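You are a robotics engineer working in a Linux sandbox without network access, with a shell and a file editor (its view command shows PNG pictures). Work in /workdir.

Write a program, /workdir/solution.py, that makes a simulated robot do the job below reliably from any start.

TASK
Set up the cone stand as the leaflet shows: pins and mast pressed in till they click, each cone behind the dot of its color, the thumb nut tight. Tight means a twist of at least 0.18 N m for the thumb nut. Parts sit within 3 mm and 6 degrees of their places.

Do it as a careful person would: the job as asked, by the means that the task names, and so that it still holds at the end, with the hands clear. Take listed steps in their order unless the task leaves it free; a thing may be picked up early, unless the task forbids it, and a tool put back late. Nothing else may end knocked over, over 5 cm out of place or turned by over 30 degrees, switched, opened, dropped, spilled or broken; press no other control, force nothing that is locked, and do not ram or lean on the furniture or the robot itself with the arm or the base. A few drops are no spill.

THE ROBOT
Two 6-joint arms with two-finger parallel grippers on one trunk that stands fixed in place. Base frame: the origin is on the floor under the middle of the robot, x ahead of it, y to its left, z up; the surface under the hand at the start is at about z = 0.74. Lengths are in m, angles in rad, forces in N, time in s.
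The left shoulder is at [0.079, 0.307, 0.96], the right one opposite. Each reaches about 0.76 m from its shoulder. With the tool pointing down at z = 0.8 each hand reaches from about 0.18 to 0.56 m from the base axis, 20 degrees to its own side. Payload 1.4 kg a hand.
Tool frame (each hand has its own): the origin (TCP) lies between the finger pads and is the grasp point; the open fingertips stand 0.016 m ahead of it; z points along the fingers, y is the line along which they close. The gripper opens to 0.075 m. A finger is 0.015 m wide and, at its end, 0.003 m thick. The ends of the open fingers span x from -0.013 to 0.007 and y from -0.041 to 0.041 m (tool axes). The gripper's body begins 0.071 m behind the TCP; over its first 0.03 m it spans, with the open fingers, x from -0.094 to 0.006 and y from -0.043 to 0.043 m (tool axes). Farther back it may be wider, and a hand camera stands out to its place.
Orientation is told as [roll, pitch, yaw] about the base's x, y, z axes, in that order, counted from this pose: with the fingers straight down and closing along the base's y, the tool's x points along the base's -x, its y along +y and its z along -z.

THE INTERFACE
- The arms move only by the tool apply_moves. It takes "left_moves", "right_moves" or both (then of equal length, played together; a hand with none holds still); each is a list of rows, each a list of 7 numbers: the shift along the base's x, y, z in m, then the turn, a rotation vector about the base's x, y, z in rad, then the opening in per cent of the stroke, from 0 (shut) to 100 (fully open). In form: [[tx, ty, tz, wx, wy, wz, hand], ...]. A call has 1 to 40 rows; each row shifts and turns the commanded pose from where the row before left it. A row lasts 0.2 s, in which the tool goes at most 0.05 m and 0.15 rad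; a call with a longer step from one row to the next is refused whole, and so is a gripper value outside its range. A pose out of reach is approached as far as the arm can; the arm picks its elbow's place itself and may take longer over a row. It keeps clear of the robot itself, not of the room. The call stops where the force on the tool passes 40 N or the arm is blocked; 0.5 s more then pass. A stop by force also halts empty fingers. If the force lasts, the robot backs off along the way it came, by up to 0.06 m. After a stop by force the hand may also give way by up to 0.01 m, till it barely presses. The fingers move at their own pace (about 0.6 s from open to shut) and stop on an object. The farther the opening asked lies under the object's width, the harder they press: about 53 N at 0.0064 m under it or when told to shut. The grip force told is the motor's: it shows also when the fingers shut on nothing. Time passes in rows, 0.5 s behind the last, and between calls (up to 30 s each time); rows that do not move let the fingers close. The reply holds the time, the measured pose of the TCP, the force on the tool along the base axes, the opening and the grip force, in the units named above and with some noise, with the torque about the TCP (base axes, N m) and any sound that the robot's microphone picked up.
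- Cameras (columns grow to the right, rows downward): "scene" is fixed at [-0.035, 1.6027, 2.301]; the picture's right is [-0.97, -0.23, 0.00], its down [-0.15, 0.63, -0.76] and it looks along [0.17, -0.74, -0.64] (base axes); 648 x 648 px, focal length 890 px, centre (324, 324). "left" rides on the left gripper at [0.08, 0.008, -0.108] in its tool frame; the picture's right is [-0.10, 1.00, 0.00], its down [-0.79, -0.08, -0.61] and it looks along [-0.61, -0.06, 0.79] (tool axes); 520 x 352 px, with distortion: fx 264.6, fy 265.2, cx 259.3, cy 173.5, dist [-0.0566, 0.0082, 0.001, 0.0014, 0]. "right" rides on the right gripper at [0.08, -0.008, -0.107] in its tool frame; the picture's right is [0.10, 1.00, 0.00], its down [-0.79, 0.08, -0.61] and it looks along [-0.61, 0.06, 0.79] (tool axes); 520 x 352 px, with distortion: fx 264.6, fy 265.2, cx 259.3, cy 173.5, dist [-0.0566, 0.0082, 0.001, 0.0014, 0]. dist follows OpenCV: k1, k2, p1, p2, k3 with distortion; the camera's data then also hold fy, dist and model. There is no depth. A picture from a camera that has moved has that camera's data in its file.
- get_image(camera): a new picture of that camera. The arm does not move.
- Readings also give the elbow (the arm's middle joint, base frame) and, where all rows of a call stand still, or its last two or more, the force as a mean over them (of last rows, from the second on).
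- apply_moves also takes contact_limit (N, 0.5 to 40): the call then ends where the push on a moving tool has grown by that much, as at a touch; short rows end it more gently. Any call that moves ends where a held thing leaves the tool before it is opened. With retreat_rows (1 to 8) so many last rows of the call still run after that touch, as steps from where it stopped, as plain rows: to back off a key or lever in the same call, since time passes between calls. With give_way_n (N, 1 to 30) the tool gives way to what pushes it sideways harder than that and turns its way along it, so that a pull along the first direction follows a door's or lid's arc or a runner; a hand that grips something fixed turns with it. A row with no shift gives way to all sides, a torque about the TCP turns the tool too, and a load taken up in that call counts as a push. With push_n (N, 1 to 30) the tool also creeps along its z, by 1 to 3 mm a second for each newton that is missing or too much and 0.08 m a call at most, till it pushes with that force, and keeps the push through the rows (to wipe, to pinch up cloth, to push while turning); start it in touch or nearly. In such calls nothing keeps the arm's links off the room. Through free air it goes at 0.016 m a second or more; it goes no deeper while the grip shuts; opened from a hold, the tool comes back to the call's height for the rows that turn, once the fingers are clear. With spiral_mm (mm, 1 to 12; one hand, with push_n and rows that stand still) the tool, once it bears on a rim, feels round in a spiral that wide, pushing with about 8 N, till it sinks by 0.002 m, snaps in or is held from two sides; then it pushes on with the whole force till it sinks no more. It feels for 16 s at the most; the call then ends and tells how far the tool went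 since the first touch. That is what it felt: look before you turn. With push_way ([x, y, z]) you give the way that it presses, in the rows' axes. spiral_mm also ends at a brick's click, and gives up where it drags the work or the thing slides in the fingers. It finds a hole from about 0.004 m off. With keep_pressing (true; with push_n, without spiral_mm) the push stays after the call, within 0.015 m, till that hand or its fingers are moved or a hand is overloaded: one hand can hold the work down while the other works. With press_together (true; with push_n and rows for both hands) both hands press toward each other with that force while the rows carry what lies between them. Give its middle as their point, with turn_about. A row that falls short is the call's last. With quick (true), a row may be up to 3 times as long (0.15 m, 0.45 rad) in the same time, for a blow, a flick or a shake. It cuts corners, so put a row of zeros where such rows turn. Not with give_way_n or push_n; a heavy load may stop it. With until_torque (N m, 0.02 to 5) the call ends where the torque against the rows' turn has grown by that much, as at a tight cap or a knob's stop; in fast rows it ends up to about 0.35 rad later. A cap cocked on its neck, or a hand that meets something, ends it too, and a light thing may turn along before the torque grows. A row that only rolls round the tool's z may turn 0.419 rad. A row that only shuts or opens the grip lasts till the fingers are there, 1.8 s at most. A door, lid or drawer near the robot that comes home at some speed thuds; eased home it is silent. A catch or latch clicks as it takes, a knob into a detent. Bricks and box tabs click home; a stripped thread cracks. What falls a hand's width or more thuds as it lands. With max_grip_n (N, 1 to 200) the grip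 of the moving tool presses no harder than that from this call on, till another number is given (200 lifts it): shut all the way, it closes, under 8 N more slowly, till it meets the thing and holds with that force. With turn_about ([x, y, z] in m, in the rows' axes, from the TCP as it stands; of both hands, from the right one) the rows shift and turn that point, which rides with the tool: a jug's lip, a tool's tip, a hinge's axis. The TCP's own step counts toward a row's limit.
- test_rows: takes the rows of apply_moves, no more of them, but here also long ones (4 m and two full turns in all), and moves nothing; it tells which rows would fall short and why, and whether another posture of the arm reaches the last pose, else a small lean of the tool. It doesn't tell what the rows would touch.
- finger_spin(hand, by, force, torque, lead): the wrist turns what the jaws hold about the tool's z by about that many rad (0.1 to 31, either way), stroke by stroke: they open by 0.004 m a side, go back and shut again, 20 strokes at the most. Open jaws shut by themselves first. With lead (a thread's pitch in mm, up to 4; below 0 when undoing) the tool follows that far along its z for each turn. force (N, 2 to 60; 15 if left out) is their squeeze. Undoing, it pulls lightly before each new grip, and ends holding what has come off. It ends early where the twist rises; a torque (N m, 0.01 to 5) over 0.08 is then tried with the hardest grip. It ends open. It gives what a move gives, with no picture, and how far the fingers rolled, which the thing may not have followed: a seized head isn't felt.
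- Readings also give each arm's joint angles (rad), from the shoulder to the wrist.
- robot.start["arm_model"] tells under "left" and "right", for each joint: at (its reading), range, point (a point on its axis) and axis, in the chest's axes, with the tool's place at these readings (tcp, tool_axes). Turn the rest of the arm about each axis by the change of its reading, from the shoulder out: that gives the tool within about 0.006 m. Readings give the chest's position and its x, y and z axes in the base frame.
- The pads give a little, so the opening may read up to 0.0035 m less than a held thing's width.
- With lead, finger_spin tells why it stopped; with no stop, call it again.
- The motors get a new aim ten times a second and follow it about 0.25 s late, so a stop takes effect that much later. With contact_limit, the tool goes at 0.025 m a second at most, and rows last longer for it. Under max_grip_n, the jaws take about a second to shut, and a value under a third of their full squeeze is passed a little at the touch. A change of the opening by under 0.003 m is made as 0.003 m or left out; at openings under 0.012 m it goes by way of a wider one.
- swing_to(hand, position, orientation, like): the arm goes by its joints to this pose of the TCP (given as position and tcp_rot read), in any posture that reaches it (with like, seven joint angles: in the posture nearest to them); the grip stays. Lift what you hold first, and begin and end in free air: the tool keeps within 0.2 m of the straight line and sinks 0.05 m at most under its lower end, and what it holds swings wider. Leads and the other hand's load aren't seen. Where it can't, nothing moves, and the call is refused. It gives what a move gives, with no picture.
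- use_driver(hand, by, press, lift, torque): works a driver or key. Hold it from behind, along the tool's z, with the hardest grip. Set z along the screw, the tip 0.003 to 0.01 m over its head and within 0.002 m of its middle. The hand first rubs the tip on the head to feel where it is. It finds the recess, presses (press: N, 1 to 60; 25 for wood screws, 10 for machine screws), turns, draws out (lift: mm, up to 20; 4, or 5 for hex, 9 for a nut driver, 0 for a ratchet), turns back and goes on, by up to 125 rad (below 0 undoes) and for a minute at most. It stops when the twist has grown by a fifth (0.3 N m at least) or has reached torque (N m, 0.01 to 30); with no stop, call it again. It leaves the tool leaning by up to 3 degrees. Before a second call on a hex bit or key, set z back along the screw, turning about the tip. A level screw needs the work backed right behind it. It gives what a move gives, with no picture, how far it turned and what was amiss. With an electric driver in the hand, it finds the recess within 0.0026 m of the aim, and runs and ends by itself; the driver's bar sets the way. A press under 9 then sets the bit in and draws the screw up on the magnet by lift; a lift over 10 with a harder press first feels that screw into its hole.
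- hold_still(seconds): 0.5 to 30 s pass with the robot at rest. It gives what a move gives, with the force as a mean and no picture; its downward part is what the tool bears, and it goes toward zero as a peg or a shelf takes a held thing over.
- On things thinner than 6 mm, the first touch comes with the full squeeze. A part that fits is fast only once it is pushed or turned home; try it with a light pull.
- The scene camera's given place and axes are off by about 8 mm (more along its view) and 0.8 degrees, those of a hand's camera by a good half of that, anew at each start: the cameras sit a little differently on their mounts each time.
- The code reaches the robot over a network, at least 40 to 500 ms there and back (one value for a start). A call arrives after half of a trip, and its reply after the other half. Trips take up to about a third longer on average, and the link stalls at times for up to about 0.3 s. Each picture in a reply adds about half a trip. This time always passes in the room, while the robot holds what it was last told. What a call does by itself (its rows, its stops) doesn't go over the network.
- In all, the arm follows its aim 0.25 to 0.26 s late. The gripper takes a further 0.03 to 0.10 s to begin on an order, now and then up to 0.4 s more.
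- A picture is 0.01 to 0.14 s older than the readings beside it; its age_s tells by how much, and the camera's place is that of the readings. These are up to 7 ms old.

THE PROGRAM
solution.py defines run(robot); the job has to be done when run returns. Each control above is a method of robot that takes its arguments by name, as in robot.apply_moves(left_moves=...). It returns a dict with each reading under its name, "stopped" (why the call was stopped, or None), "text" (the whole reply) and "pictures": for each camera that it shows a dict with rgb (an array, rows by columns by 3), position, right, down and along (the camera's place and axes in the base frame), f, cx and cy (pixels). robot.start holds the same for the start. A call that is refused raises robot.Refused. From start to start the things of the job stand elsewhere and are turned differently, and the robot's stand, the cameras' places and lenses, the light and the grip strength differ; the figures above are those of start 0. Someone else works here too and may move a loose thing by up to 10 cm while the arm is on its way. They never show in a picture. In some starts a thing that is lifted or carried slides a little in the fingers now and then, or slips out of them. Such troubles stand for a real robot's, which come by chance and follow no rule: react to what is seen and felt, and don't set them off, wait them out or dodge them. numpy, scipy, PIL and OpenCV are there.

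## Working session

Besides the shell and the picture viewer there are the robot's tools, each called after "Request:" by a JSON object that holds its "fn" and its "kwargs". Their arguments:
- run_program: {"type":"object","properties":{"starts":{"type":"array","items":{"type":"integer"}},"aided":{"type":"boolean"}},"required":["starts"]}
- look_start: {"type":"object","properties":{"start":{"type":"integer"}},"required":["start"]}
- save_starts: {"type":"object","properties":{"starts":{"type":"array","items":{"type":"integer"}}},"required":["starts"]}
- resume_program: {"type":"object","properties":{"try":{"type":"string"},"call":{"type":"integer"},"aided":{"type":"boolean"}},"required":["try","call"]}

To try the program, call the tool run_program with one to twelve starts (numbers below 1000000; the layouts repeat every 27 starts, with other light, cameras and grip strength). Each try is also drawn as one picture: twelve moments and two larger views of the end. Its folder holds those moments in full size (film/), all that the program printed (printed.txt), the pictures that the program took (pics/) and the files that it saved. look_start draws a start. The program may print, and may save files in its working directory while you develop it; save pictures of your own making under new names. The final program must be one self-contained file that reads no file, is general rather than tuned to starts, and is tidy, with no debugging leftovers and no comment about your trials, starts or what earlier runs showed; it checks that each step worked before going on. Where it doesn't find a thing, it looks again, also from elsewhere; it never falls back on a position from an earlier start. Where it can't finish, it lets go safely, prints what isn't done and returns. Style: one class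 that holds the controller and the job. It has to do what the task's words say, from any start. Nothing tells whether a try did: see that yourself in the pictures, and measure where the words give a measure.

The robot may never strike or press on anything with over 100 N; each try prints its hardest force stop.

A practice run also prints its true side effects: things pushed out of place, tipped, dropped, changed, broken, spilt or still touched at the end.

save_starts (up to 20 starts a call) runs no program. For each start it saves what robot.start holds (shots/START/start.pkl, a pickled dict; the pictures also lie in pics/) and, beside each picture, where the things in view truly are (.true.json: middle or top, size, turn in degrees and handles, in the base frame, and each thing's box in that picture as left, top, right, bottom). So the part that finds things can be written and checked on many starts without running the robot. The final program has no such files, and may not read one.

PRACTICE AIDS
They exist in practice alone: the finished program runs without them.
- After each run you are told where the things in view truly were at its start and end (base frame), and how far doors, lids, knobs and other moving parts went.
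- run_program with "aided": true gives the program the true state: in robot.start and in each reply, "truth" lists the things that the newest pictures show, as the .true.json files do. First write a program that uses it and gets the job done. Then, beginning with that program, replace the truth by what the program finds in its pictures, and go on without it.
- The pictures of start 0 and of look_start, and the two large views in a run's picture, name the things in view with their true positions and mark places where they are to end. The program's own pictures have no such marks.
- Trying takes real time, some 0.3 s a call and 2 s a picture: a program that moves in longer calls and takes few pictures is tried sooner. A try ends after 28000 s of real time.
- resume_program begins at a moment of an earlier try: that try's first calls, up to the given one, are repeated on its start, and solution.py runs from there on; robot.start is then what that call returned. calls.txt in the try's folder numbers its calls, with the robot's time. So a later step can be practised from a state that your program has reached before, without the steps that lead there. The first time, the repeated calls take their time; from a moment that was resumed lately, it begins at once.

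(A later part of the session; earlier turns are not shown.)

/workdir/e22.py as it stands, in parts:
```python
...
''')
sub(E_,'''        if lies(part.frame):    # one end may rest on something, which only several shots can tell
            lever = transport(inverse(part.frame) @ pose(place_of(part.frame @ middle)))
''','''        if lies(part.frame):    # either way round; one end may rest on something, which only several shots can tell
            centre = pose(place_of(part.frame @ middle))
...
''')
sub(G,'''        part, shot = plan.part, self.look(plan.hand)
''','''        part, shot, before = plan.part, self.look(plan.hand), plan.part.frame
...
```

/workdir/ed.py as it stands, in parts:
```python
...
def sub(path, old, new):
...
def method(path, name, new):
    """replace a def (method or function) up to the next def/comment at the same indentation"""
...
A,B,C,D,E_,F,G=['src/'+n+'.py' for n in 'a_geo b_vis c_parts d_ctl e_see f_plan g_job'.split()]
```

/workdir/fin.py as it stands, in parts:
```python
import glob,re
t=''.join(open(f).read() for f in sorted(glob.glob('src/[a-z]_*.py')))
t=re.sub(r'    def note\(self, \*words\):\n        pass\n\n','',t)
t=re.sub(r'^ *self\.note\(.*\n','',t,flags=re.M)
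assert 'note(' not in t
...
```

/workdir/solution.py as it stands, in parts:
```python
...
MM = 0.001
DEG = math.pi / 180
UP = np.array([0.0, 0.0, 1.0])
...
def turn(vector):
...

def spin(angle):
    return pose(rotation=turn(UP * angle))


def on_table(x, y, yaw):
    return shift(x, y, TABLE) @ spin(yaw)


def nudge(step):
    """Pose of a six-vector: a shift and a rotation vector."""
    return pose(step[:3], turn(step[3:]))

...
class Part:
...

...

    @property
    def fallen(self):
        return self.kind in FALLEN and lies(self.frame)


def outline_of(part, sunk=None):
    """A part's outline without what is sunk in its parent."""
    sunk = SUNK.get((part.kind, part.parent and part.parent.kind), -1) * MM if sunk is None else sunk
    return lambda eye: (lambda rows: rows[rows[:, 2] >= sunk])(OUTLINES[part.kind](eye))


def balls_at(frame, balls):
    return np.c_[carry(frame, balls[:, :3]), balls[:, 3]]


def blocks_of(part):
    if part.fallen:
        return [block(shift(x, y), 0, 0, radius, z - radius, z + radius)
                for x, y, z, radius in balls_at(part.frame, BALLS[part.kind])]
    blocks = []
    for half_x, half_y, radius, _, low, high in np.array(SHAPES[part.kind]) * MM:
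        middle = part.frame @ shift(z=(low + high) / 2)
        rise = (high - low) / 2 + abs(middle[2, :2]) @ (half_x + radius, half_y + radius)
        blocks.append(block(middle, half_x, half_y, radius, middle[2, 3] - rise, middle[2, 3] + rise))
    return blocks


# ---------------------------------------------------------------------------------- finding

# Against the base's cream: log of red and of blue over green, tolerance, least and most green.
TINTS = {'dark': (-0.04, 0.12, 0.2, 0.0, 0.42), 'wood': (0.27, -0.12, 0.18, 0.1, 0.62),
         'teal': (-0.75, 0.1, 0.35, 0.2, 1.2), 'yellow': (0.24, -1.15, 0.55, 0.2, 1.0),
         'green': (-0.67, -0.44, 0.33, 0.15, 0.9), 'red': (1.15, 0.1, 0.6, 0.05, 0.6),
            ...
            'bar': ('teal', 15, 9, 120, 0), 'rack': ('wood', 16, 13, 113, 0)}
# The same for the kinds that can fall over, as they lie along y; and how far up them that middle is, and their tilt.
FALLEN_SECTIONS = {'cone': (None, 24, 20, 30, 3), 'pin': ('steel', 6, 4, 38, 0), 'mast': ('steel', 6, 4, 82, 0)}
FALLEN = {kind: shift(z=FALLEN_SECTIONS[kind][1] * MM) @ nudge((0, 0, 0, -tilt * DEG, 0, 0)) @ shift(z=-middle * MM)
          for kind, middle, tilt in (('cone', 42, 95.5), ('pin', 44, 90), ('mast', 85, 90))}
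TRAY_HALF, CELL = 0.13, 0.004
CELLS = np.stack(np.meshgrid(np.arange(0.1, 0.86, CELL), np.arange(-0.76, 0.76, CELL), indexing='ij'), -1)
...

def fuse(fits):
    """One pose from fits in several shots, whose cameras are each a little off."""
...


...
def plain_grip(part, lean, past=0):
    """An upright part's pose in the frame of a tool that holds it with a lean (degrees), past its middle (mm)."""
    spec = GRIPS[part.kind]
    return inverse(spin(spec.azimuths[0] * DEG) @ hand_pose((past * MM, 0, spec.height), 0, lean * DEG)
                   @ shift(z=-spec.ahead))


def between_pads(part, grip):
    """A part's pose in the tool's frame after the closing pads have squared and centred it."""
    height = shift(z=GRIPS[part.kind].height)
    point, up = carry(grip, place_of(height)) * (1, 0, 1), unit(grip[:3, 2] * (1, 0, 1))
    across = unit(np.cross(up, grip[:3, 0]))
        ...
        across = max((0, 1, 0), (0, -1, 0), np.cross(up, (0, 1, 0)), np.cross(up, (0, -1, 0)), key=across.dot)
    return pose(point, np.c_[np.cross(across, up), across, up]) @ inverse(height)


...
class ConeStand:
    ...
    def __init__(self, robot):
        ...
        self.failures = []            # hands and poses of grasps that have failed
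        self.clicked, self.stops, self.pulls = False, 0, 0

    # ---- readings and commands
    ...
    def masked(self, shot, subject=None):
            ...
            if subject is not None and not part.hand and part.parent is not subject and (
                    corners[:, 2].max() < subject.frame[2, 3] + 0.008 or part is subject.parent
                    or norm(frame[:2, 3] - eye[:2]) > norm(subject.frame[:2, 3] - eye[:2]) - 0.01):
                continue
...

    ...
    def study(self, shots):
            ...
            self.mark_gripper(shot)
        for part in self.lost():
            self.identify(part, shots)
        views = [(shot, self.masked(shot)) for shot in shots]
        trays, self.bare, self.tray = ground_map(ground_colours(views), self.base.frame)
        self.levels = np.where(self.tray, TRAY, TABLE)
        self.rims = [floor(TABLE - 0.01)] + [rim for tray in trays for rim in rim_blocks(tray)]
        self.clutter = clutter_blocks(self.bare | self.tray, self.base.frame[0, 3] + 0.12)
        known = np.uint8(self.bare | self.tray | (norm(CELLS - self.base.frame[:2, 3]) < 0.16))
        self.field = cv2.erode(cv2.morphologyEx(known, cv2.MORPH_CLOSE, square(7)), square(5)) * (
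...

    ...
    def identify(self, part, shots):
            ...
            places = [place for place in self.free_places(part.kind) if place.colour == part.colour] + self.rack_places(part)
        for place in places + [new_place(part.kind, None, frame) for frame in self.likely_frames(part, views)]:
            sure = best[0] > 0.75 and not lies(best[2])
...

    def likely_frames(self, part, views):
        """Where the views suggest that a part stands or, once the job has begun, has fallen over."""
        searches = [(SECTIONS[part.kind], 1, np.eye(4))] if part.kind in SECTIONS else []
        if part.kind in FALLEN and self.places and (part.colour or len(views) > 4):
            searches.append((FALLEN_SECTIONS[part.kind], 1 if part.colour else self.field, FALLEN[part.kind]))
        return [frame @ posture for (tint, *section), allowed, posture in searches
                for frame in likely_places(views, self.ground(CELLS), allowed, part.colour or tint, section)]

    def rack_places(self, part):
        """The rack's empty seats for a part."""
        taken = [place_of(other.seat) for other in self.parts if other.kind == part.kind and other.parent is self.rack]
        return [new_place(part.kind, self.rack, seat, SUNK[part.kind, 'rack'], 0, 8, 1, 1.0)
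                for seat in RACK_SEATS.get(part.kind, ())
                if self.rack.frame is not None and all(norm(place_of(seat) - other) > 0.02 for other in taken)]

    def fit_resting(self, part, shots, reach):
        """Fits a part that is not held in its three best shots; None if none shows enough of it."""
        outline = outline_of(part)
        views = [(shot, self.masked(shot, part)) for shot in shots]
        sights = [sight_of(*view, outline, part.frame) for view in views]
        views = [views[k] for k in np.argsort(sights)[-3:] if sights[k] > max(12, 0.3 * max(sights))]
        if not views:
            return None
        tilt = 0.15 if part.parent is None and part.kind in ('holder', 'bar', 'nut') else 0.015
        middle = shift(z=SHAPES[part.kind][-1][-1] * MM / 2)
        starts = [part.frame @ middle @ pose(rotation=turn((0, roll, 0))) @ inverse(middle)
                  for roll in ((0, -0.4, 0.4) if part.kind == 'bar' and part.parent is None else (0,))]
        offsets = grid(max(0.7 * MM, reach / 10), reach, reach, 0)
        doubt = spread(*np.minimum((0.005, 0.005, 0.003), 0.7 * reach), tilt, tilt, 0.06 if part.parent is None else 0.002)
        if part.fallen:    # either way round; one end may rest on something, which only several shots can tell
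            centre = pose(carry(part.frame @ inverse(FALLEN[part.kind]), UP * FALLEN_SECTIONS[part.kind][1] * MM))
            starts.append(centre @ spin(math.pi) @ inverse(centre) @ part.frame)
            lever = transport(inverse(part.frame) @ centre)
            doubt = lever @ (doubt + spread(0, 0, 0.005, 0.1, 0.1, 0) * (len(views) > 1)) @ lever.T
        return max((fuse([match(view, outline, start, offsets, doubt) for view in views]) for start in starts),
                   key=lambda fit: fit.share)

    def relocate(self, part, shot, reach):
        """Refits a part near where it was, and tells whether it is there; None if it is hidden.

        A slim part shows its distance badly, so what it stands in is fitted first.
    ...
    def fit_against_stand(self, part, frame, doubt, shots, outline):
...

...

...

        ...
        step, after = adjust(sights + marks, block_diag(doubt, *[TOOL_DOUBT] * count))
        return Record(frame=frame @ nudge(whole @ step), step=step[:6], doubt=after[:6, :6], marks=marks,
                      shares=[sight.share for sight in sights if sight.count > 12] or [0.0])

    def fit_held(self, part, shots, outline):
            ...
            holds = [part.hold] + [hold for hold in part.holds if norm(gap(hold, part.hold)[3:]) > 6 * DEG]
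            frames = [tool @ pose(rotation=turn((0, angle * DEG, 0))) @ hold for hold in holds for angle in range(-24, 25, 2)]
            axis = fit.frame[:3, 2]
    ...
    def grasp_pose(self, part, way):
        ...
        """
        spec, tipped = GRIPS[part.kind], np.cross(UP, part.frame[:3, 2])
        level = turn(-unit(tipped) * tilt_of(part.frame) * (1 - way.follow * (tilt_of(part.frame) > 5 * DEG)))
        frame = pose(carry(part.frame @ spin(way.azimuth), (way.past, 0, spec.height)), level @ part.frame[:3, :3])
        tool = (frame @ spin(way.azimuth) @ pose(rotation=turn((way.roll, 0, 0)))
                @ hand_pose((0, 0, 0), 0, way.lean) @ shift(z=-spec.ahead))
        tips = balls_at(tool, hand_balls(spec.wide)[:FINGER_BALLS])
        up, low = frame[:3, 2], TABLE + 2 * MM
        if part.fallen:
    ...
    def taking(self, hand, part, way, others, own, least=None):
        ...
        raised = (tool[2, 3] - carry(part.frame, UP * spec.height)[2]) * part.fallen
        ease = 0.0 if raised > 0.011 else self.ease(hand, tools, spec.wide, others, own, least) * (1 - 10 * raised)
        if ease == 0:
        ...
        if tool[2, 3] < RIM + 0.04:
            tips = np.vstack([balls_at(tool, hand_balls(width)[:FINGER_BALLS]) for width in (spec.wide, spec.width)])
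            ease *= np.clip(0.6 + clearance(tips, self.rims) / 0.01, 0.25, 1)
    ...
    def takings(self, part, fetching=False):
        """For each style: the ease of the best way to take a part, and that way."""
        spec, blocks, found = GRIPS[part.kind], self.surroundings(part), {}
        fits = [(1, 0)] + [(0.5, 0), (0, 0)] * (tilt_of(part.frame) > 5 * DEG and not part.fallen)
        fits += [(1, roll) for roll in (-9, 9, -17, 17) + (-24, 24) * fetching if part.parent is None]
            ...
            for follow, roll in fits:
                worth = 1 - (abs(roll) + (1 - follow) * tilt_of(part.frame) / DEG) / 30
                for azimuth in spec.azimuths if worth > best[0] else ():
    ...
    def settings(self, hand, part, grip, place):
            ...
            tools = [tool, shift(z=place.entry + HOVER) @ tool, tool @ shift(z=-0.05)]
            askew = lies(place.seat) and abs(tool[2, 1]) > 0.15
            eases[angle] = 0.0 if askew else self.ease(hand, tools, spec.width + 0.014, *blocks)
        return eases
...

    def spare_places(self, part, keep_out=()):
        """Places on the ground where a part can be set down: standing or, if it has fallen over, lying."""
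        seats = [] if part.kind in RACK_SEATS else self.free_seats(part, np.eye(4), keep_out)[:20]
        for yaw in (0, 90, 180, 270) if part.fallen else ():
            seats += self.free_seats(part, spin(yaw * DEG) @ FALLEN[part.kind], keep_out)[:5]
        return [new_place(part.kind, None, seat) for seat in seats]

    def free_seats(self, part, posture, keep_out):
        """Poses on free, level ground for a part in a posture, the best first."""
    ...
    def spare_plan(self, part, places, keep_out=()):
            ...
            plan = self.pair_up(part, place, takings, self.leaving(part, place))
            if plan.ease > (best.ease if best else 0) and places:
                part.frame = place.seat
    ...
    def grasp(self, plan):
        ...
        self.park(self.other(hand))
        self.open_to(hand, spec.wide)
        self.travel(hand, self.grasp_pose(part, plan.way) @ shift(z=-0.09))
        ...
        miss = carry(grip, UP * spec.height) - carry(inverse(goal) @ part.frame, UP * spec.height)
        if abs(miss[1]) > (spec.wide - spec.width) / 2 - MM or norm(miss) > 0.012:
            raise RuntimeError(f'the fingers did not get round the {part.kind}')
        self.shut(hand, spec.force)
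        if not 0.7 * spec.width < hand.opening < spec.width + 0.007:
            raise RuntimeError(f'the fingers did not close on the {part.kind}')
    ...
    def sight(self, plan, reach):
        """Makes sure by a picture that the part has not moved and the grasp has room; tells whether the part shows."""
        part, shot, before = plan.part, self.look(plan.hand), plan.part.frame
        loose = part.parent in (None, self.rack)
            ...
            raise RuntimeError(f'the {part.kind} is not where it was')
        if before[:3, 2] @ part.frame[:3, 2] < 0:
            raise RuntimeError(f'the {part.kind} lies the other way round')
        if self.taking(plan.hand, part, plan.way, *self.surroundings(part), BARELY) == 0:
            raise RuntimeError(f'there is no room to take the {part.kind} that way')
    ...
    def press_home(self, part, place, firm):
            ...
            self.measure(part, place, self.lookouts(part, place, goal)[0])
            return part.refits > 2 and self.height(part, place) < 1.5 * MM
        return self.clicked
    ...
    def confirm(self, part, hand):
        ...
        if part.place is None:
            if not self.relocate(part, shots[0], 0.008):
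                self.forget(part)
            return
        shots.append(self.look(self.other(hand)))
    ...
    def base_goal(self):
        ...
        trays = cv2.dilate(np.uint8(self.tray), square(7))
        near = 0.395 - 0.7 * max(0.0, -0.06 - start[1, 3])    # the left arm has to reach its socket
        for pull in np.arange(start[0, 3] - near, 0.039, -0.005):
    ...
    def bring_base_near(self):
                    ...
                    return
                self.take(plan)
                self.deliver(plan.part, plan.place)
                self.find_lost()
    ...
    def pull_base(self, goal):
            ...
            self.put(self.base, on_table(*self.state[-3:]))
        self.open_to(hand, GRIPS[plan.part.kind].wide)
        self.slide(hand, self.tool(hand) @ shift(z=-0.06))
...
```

```bash
cd /workdir && cat > e30.py <<'EOF'
from ed import *
sub(A,"""def spin(angle):
    return pose(rotation=turn(UP * angle))
""","""def spin(angle):
    return pose(rotation=turn(UP * angle))


def about_x(angle):
    return pose(rotation=turn((angle, 0, 0)))


def about_y(angle):
    return pose(rotation=turn((0, angle, 0)))
""")
# ---- parts
sub(C,"""    @property
    def fallen(self):
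        return self.kind in FALLEN and lies(self.frame)
""","""    @property
    def middle(self):
        return carry(self.frame, UP * MIDDLES.get(self.kind, 0) * MM)

    @property
    def fallen(self):
        \"\"\"Whether it is a pin, the mast or a cone that has fallen over.\"\"\"
        return self.kind in FALLEN and lies(self.frame)

    @property
    def overturned(self):
        \"\"\"Whether it is the bar, lying on its edge or its back.\"\"\"
        return self.kind == 'bar' and lies(self.frame)

    @property
    def stance(self):
        \"\"\"The frame, in its own, that it is taken by; for an overturned bar, that of an upright one in its stead.\"\"\"
        if not self.overturned:
            return np.eye(4)
        quarters = round(math.atan2(self.frame[2, 0], self.frame[2, 2]) / (90 * DEG))
        return self.rolled(quarters * 90 * DEG) @ shift(z=quarters % 2 * 3 * MM)

    @property
    def wide(self):
        \"\"\"How far the fingers open for it; less for a fallen rod, which may lie close to something.\"\"\"
        return GRIPS[self.kind].wide - 0.012 * (self.fallen and self.kind in RACK_SEATS)

    def rolled(self, angle):
        \"\"\"A turn about its own y through its middle: it rolls the bar over, and swaps a fallen part's ends.\"\"\"
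        middle = shift(z=MIDDLES.get(self.kind, 0) * MM)
        return middle @ about_y(angle) @ inverse(middle)
""")
sub(C,"""def blocks_of(part):
    if part.fallen:""","""def blocks_of(part):
    if lies(part.frame):""")
sub(C,"""# The same for the kinds that can fall over, as they lie along y; and how far up them that middle is, and their tilt.
FALLEN_SECTIONS = {'cone': (None, 24, 20, 30, 3), 'pin': ('steel', 6, 4, 38, 0), 'mast': ('steel', 6, 4, 82, 0)}
FALLEN = {kind: shift(z=FALLEN_SECTIONS[kind][1] * MM) @ nudge((0, 0, 0, -tilt * DEG, 0, 0)) @ shift(z=-middle * MM)
          for kind, middle, tilt in (('cone', 42, 95.5), ('pin', 44, 90), ('mast', 85, 90))}
""","""# The same for the kinds that can fall over, as they lie along y; how far up them that middle is; and their poses then.
FALLEN_SECTIONS = {'cone': (None, 24, 20, 30, 3), 'pin': ('steel', 6, 4, 38, 0), 'mast': ('steel', 6, 4, 82, 0)}
MIDDLES = {'cone': 42, 'pin': 45.5, 'mast': 84.5, 'bar': 8}
FALLEN = {kind: shift(z=FALLEN_SECTIONS[kind][1] * MM) @ about_x(-tilt * DEG) @ shift(z=-MIDDLES[kind] * MM)
          for kind, tilt in (('cone', 95.5), ('pin', 90), ('mast', 90))}
# The bar on its edge, and tipped from there so far that it falls upright.
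ON_EDGE, TIPPED = (shift(z=height * MM) @ about_y(angle * DEG) @ shift(z=-MIDDLES['bar'] * MM)
                   for height, angle in ((11, 90), (17, 40)))
""")
sub(C,"""def fuse(fits):""","""def evidence(sights, own, rival):
    \"\"\"How well fitted outlines lie on edges after one move, counting only where they would not after a rival one.\"\"\"
    total = 0.0
    for sight in sights:
        _, pixels, normals, shades = trace(sight.shot, sight.frame @ own, sight.outline)
        distinct = norm(pixels[:, None] - trace(sight.shot, sight.frame @ rival, sight.outline)[1]).min(1) > 2
        offsets, contrast = find_edges(sight.shot, pixels, normals, shades, 2)
        total += (((contrast > 0.06) & (abs(offsets) < 1.2)) - 0.4) @ (distinct & in_view(sight.shot, pixels, sight.hidden))
    return total


def fuse(fits):""")
sub(C,"""    return inverse(spin(spec.azimuths[0] * DEG) @ hand_pose((past * MM, 0, spec.height), 0, lean * DEG)
                   @ shift(z=-spec.ahead))""","""    return inverse(part.stance @ spin(spec.azimuths[0] * DEG) @ hand_pose((past * MM, 0, spec.height), 0, lean * DEG)
                   @ shift(z=-spec.ahead))""")
sub(C,"An upright part's pose in the frame","A part's pose in the frame")
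sub(C,"""    height = shift(z=GRIPS[part.kind].height)
    point, up""","""    height, grip = shift(z=GRIPS[part.kind].height), grip @ part.stance
    point, up""")
sub(C,"np.c_[np.cross(across, up), across, up]) @ inverse(height)","np.c_[np.cross(across, up), across, up]) @ inverse(part.stance @ height)")
# ---- controller
sub(D,"""                    corners[:, 2].max() < subject.frame[2, 3] + 0.008 or part is subject.parent
                    or norm(frame[:2, 3] - eye[:2]) > norm(subject.frame[:2, 3] - eye[:2]) - 0.01):""",
"""                    corners[:, 2].max() < subject.frame[2, 3] + 0.008 or part is subject.parent
                    or norm(frame[:2, 3] - eye[:2]) > norm(subject.middle[:2] - eye[:2]) - 0.01):""")
sub(D,"""        self.clicked, self.stops, self.pulls = False, 0, 0
""","""        self.depth = 0.395            # how far ahead the base may stand
        self.clicked, self.stops, self.pulls = False, 0, 0
""")
# ---- seeing
sub(E_,"""                for part in self.lost():
                    self.identify(part, shots[-6:])
                if not self.lost():""","""                for part in self.lost():
                    last = part.last
                    self.identify(part, shots[-6:])
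                    dropped = part.frame is not None and part.moves and (part.fallen or part is self.bar and not part.parent)
                    if dropped and not self.inspect(part):
                        self.field[norm(CELLS - part.middle[:2]) < 0.04] = 0
                        part.frame, part.last = None, last
                if not self.lost():""")
method(E_,'likely_frames','''
    def likely_frames(self, part, views):
        """Where the views suggest that a part stands or, once it was handled, has fallen over."""
        searches = []
        if part.kind in SECTIONS:
            searches.append((SECTIONS[part.kind], 1, [np.eye(4)] + [ON_EDGE] * (part is self.bar and part.moves > 0)))
        if part.kind in FALLEN and self.places and (part.colour or len(views) > 4):
            searches.append((FALLEN_SECTIONS[part.kind], 1 if part.colour else self.field,
                             [spin(yaw) @ FALLEN[part.kind] for yaw in (0, math.pi)]))
        return [frame @ posture for (tint, *section), allowed, postures in searches
                for frame in likely_places(views, self.ground(CELLS), allowed, part.colour or tint, section)
                for posture in postures]

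    def close_shots(self, part):
        """Pictures from three sides, each with as much of a part in view as can be."""
        options, shots = [], []
        for hand in self.hands:
            other = self.other(hand)
            rest = self.joints_for(other, rest_pose(other.side))
            for tool in self.view_poses(hand, part.middle, (0.2, 0.26, 0.33), (-5, 8, 20, 32, 44), range(-75, 76, 25), [rest]):
                shot = self.foresee(hand, tool, rest)
                options.append(Record(hand=hand, tool=tool, way=unit(place_of(shot.camera) - part.middle),
                                      worth=sight_of(shot, self.masked(shot, part), OUTLINES[part.kind], part.frame)))
        for option in sorted(options, key=lambda option: -option.worth):
            hand = option.hand
            if len(shots) < 3 and hand.load is None and all(
                    norm(unit(place_of(shot.camera) - part.middle) - option.way) > 0.45 for shot in shots):
                self.park(self.other(hand))
                if self.route(hand, hand.q, self.joints(hand, option.tool)) is not None:
                    self.travel(hand, option.tool)
                    shots.append(self.look(hand))
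        return shots

    def inspect(self, part):
        """Finds out from close by just how a dropped part lies, and tells whether it is there."""
        shots = self.close_shots(part)
        if not shots:
            return True
        fit = self.fit_dropped(part, shots)
        self.put(part, fit.frame)
        return np.mean(fit.shares) > 0.45

    def fit_dropped(self, part, shots):
        """Fits a part that may rest on something and lie either way round."""
        views, outline = [(shot, self.masked(shot, part)) for shot in shots], OUTLINES[part.kind]
        bar, flip, pivot = part is self.bar, part.rolled(math.pi), pose(part.middle)
        across, lever = unit(np.cross(part.frame[:3, 1 if bar else 2], UP)), transport(inverse(part.frame) @ pivot)
        slants = [pivot @ pose(rotation=turn(angle * DEG * across)) @ inverse(pivot)
                  for angle in (range(-4, 5, 2) if bar else range(-24, 25, 3))]
        fits = []
        for angles in (range(-45, 45, 15), range(45, 135, 15)) if bar else ((0,), (180,)):
            frames = [slant @ part.frame @ part.rolled(angle * DEG) for slant in slants for angle in angles]
            start = best_shift(views, frames, outline, grid(2.5 * MM, 0.01, 0.01, 0.015))
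            lever = transport(inverse(start) @ pivot)
            fits.append(self.fit_against_stand(part, start, lever @ spread(*[0.004] * 3, *[0.06] * 3) @ lever.T, shots, outline))
        fit = max(fits, key=lambda fit: np.mean(fit.shares))
        self.note('  inspect', part.kind, [np.round(fit.shares, 2).tolist() for fit in fits], evidence(fit.sights, np.eye(4), flip), evidence(fit.sights, flip, np.eye(4)))
        if part.kind != 'cone' and evidence(fit.sights, flip, np.eye(4)) > evidence(fit.sights, np.eye(4), flip):
            fit.frame = fit.frame @ flip
        return fit
''')
sub(E_,"""        middle = shift(z=SHAPES[part.kind][-1][-1] * MM / 2)
        starts = [part.frame @ middle @ pose(rotation=turn((0, roll, 0))) @ inverse(middle)
                  for roll in ((0, -0.4, 0.4) if part.kind == 'bar' and part.parent is None else (0,))]
""","""        starts = [part.frame @ part.rolled(roll) for roll in ((0, -0.4, 0.4) if part is self.bar and not part.parent else (0,))]
""")
sub(E_,"""        if part.fallen:    # either way round; one end may rest on something, which only several shots can tell
            centre = pose(carry(part.frame @ inverse(FALLEN[part.kind]), UP * FALLEN_SECTIONS[part.kind][1] * MM))
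            starts.append(centre @ spin(math.pi) @ inverse(centre) @ part.frame)
            lever = transport(inverse(part.frame) @ centre)
""","""        if lies(part.frame):    # one end may rest on something, which only several shots can tell
            lever = transport(inverse(part.frame) @ pose(part.middle))
""")
sub(E_,"""doubt=after[:6, :6], marks=marks,
                      shares""","""doubt=after[:6, :6], sights=sights, marks=marks,
                      shares""")
sub(E_,"frames = [tool @ pose(rotation=turn((0, angle * DEG, 0))) @ hold for","frames = [tool @ about_y(angle * DEG) @ hold for")
# ---- planning
sub(F,"""        spec, tipped = GRIPS[part.kind], np.cross(UP, part.frame[:3, 2])
        level = turn(-unit(tipped) * tilt_of(part.frame) * (1 - way.follow * (tilt_of(part.frame) > 5 * DEG)))
        frame = pose(carry(part.frame @ spin(way.azimuth), (way.past, 0, spec.height)), level @ part.frame[:3, :3])
        tool = (frame @ spin(way.azimuth) @ pose(rotation=turn((way.roll, 0, 0)))
                @ hand_pose((0, 0, 0), 0, way.lean) @ shift(z=-spec.ahead))
        tips = balls_at(tool, hand_balls(spec.wide)[:FINGER_BALLS])
""","""        spec, stance = GRIPS[part.kind], part.frame @ part.stance
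        tipped, tilt = np.cross(UP, stance[:3, 2]), tilt_of(stance)
        level = turn(-unit(tipped) * tilt * (1 - way.follow * (tilt > 5 * DEG)))
        frame = pose(carry(stance @ spin(way.azimuth), (way.past, 0, spec.height)), level @ stance[:3, :3])
        tool = frame @ spin(way.azimuth) @ about_x(way.roll) @ hand_pose((0, 0, 0), 0, way.lean) @ shift(z=-spec.ahead)
        tips = balls_at(tool, hand_balls(part.wide)[:FINGER_BALLS])
""")
sub(F,"self.ease(hand, tools, spec.wide, others, own, least)","self.ease(hand, tools, part.wide, others, own, least)")
sub(F,"for width in (spec.wide, spec.width)","for width in (part.wide, spec.width)")
sub(F,"""        spec, blocks, found = GRIPS[part.kind], self.surroundings(part), {}
        fits = [(1, 0)] + [(0.5, 0), (0, 0)] * (tilt_of(part.frame) > 5 * DEG and not part.fallen)""",
"""        spec, blocks, tilt, found = GRIPS[part.kind], self.surroundings(part), tilt_of(part.frame @ part.stance), {}
        fits = [(1, 0)] + [(0.5, 0), (0, 0)] * (tilt > 5 * DEG and not part.fallen)""")
sub(F,"(1 - follow) * tilt_of(part.frame) / DEG","(1 - follow) * tilt / DEG")
sub(F,"""            askew = lies(place.seat) and abs(tool[2, 1]) > 0.15
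""","""            askew = abs(tool[2, 1]) > (0.15 if lies(place.seat) else 0.85)
""")
method(F,'spare_places','''
    def spare_places(self, part, keep_out=()):
        """Places on the ground where a part can be set down: standing, lying as it fell, or tipped to right itself."""
        seats = [] if part.kind in RACK_SEATS or part.overturned else self.free_seats(part, np.eye(4), keep_out)[:20]
        for yaw in (0, 90, 180, 270) if lies(part.frame) else ():
            seats += self.free_seats(part, spin(yaw * DEG) @ FALLEN.get(part.kind, TIPPED), keep_out)[:5]
        return [new_place(part.kind, None, seat) for seat in seats]
''')
sub(F,"if plan.ease > (best.ease if best else 0) and places:","if plan.ease > (best.ease if best else 0) and places and not part.overturned:")
# ---- job
sub(G,"self.open_to(hand, spec.wide)","self.open_to(hand, part.wide)")
sub(G,"(spec.wide - spec.width) / 2 - MM","(part.wide - spec.width) / 2 - MM")
sub(G,"0.7 * spec.width < hand.opening","0.65 * spec.width < hand.opening")
sub(G,"self.open_to(hand, GRIPS[plan.part.kind].wide)","self.open_to(hand, plan.part.wide)")
sub(G,"part, shot, before = plan.part, self.look(plan.hand), plan.part.frame","part, shot = plan.part, self.look(plan.hand)")
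sub(G,"""        if before[:3, 2] @ part.frame[:3, 2] < 0:
            raise RuntimeError(f'the {part.kind} lies the other way round')
""","")
sub(G,"part.refits > 2 and self.height(part, place) < 1.5 * MM","part.refits > 2 and abs(self.height(part, place)) < 1.5 * MM")
sub(G,"""            if not self.relocate(part, shots[0], 0.008):
                self.forget(part)
            return""","""            tipped = part is self.bar and tilt_of(part.frame) > 30 * DEG
            if tipped or not self.relocate(part, shots[0], 0.008):
                self.forget(part)
            return""")
sub(G,"near = 0.395 - 0.7","near = self.depth - 0.7")
sub(G,"""            self.take(plan)
            held, places = plan.part, [plan.place]""","""            behind = carry(inverse(self.base.frame), plan.part.middle)[0] - BASE_HALF[0]
            if plan.ease == 0 and plan.part.fallen and 0 < behind < 0.04:    # the base is to make room
                self.depth, self.pulls = self.base.frame[0, 3] - 0.042, 2
            self.take(plan)
            held, places = plan.part, [plan.place]""")
EOF
python3 e30.py && python3 fin.py && python3 -m pyflakes solution.py 2>&1 | head
```

```text
2574 lines, longest 133
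python3.13: No module named pyflakes
```

```bash
cd /workdir && ls && wc -l src/*.py
```

```text
__pycache__
a2.py
a3.py
a4.py
a5.py
a6.py
cal.pkl
cam.py
dev.py
dump.py
dump.txt
dump2.py
e1.py
e10.py
e11.py
e12.py
e13.py
e14.py
e15.py
e16.py
e17.py
e18.py
e19.py
e2.py
e20.py
e21.py
e22.py
e23.py
e24.py
e25.py
e26.py
e27.py
e28.py
e29.py
e3.py
e30.py
e4.py
e5.py
e6.py
e7.py
e8.py
e9.py
ed.py
fin.py
kin.py
lg.sh
lib.py
mk.sh
mont.py
off.py
old
pics
pm.py
runs
shots
shots.py
sm.py
solution.py
src
start0
t1.py
t10.py
t11.py
t12.py
t13.py
t14.py
t15.py
t16.py
t17.py
t18.py
t19.py
t2.py
t20.py
t21.py
t22.py
t23.py
t24.py
t25.py
t26.py
t27.py
t28.py
t29.py
t3.py
t30.py
t31.py
t32.py
t33.py
t34.py
t35.py
t36.py
t37.py
t38.py
t39.py
t4.py
t40.py
t41.py
t42.py
t43.py
t44.py
t45.py
t46.py
t47.py
t48.py
t49.py
t5.py
t50.py
t51.py
t52.py
t53.py
t54.py
t55.py
t56.py
t57.py
t58.py
t59.py
t6.py
t60.py
t7.py
t8.py
t9.py
v
vw.py
x1.py
x2.py
x3.py
x4.py
x5.py
x6.py
x7.py
x8.py
xl.py
   284 src/a_geo.py
   320 src/b_vis.py
   392 src/c_parts.py
   502 src/d_ctl.py
   336 src/e_see.py
   237 src/f_plan.py
   515 src/g_job.py
  2586 total
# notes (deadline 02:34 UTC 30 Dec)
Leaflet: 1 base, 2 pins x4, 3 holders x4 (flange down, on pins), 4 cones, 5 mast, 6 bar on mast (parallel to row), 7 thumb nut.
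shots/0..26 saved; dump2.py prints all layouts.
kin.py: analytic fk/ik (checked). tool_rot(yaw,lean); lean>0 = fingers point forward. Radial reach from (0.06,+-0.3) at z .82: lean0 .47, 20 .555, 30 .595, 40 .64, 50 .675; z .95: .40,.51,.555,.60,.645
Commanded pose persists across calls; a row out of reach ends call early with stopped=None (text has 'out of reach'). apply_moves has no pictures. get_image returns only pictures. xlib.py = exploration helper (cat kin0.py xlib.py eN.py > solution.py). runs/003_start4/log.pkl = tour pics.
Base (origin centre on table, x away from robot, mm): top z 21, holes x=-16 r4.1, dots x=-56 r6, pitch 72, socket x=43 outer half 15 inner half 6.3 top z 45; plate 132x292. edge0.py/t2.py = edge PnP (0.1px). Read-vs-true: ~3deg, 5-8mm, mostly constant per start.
runs/004_start6,11/log.pkl: finger pics (tag finger) + calibration poses (tag cal). Base is loose & may be moved by 'someone' early (start 11: +55mm).
Joints: backlash-like deadband mrad ~[5,14,11,11,9,8]; decaying dither (8 rows, 1.5x) gives ~0.7mm. Real time ~0.7 s per sim s, 2 starts ran in parallel.
'arm would meet the other arm' also cuts a call short (cmd pose then = where it got to).
```

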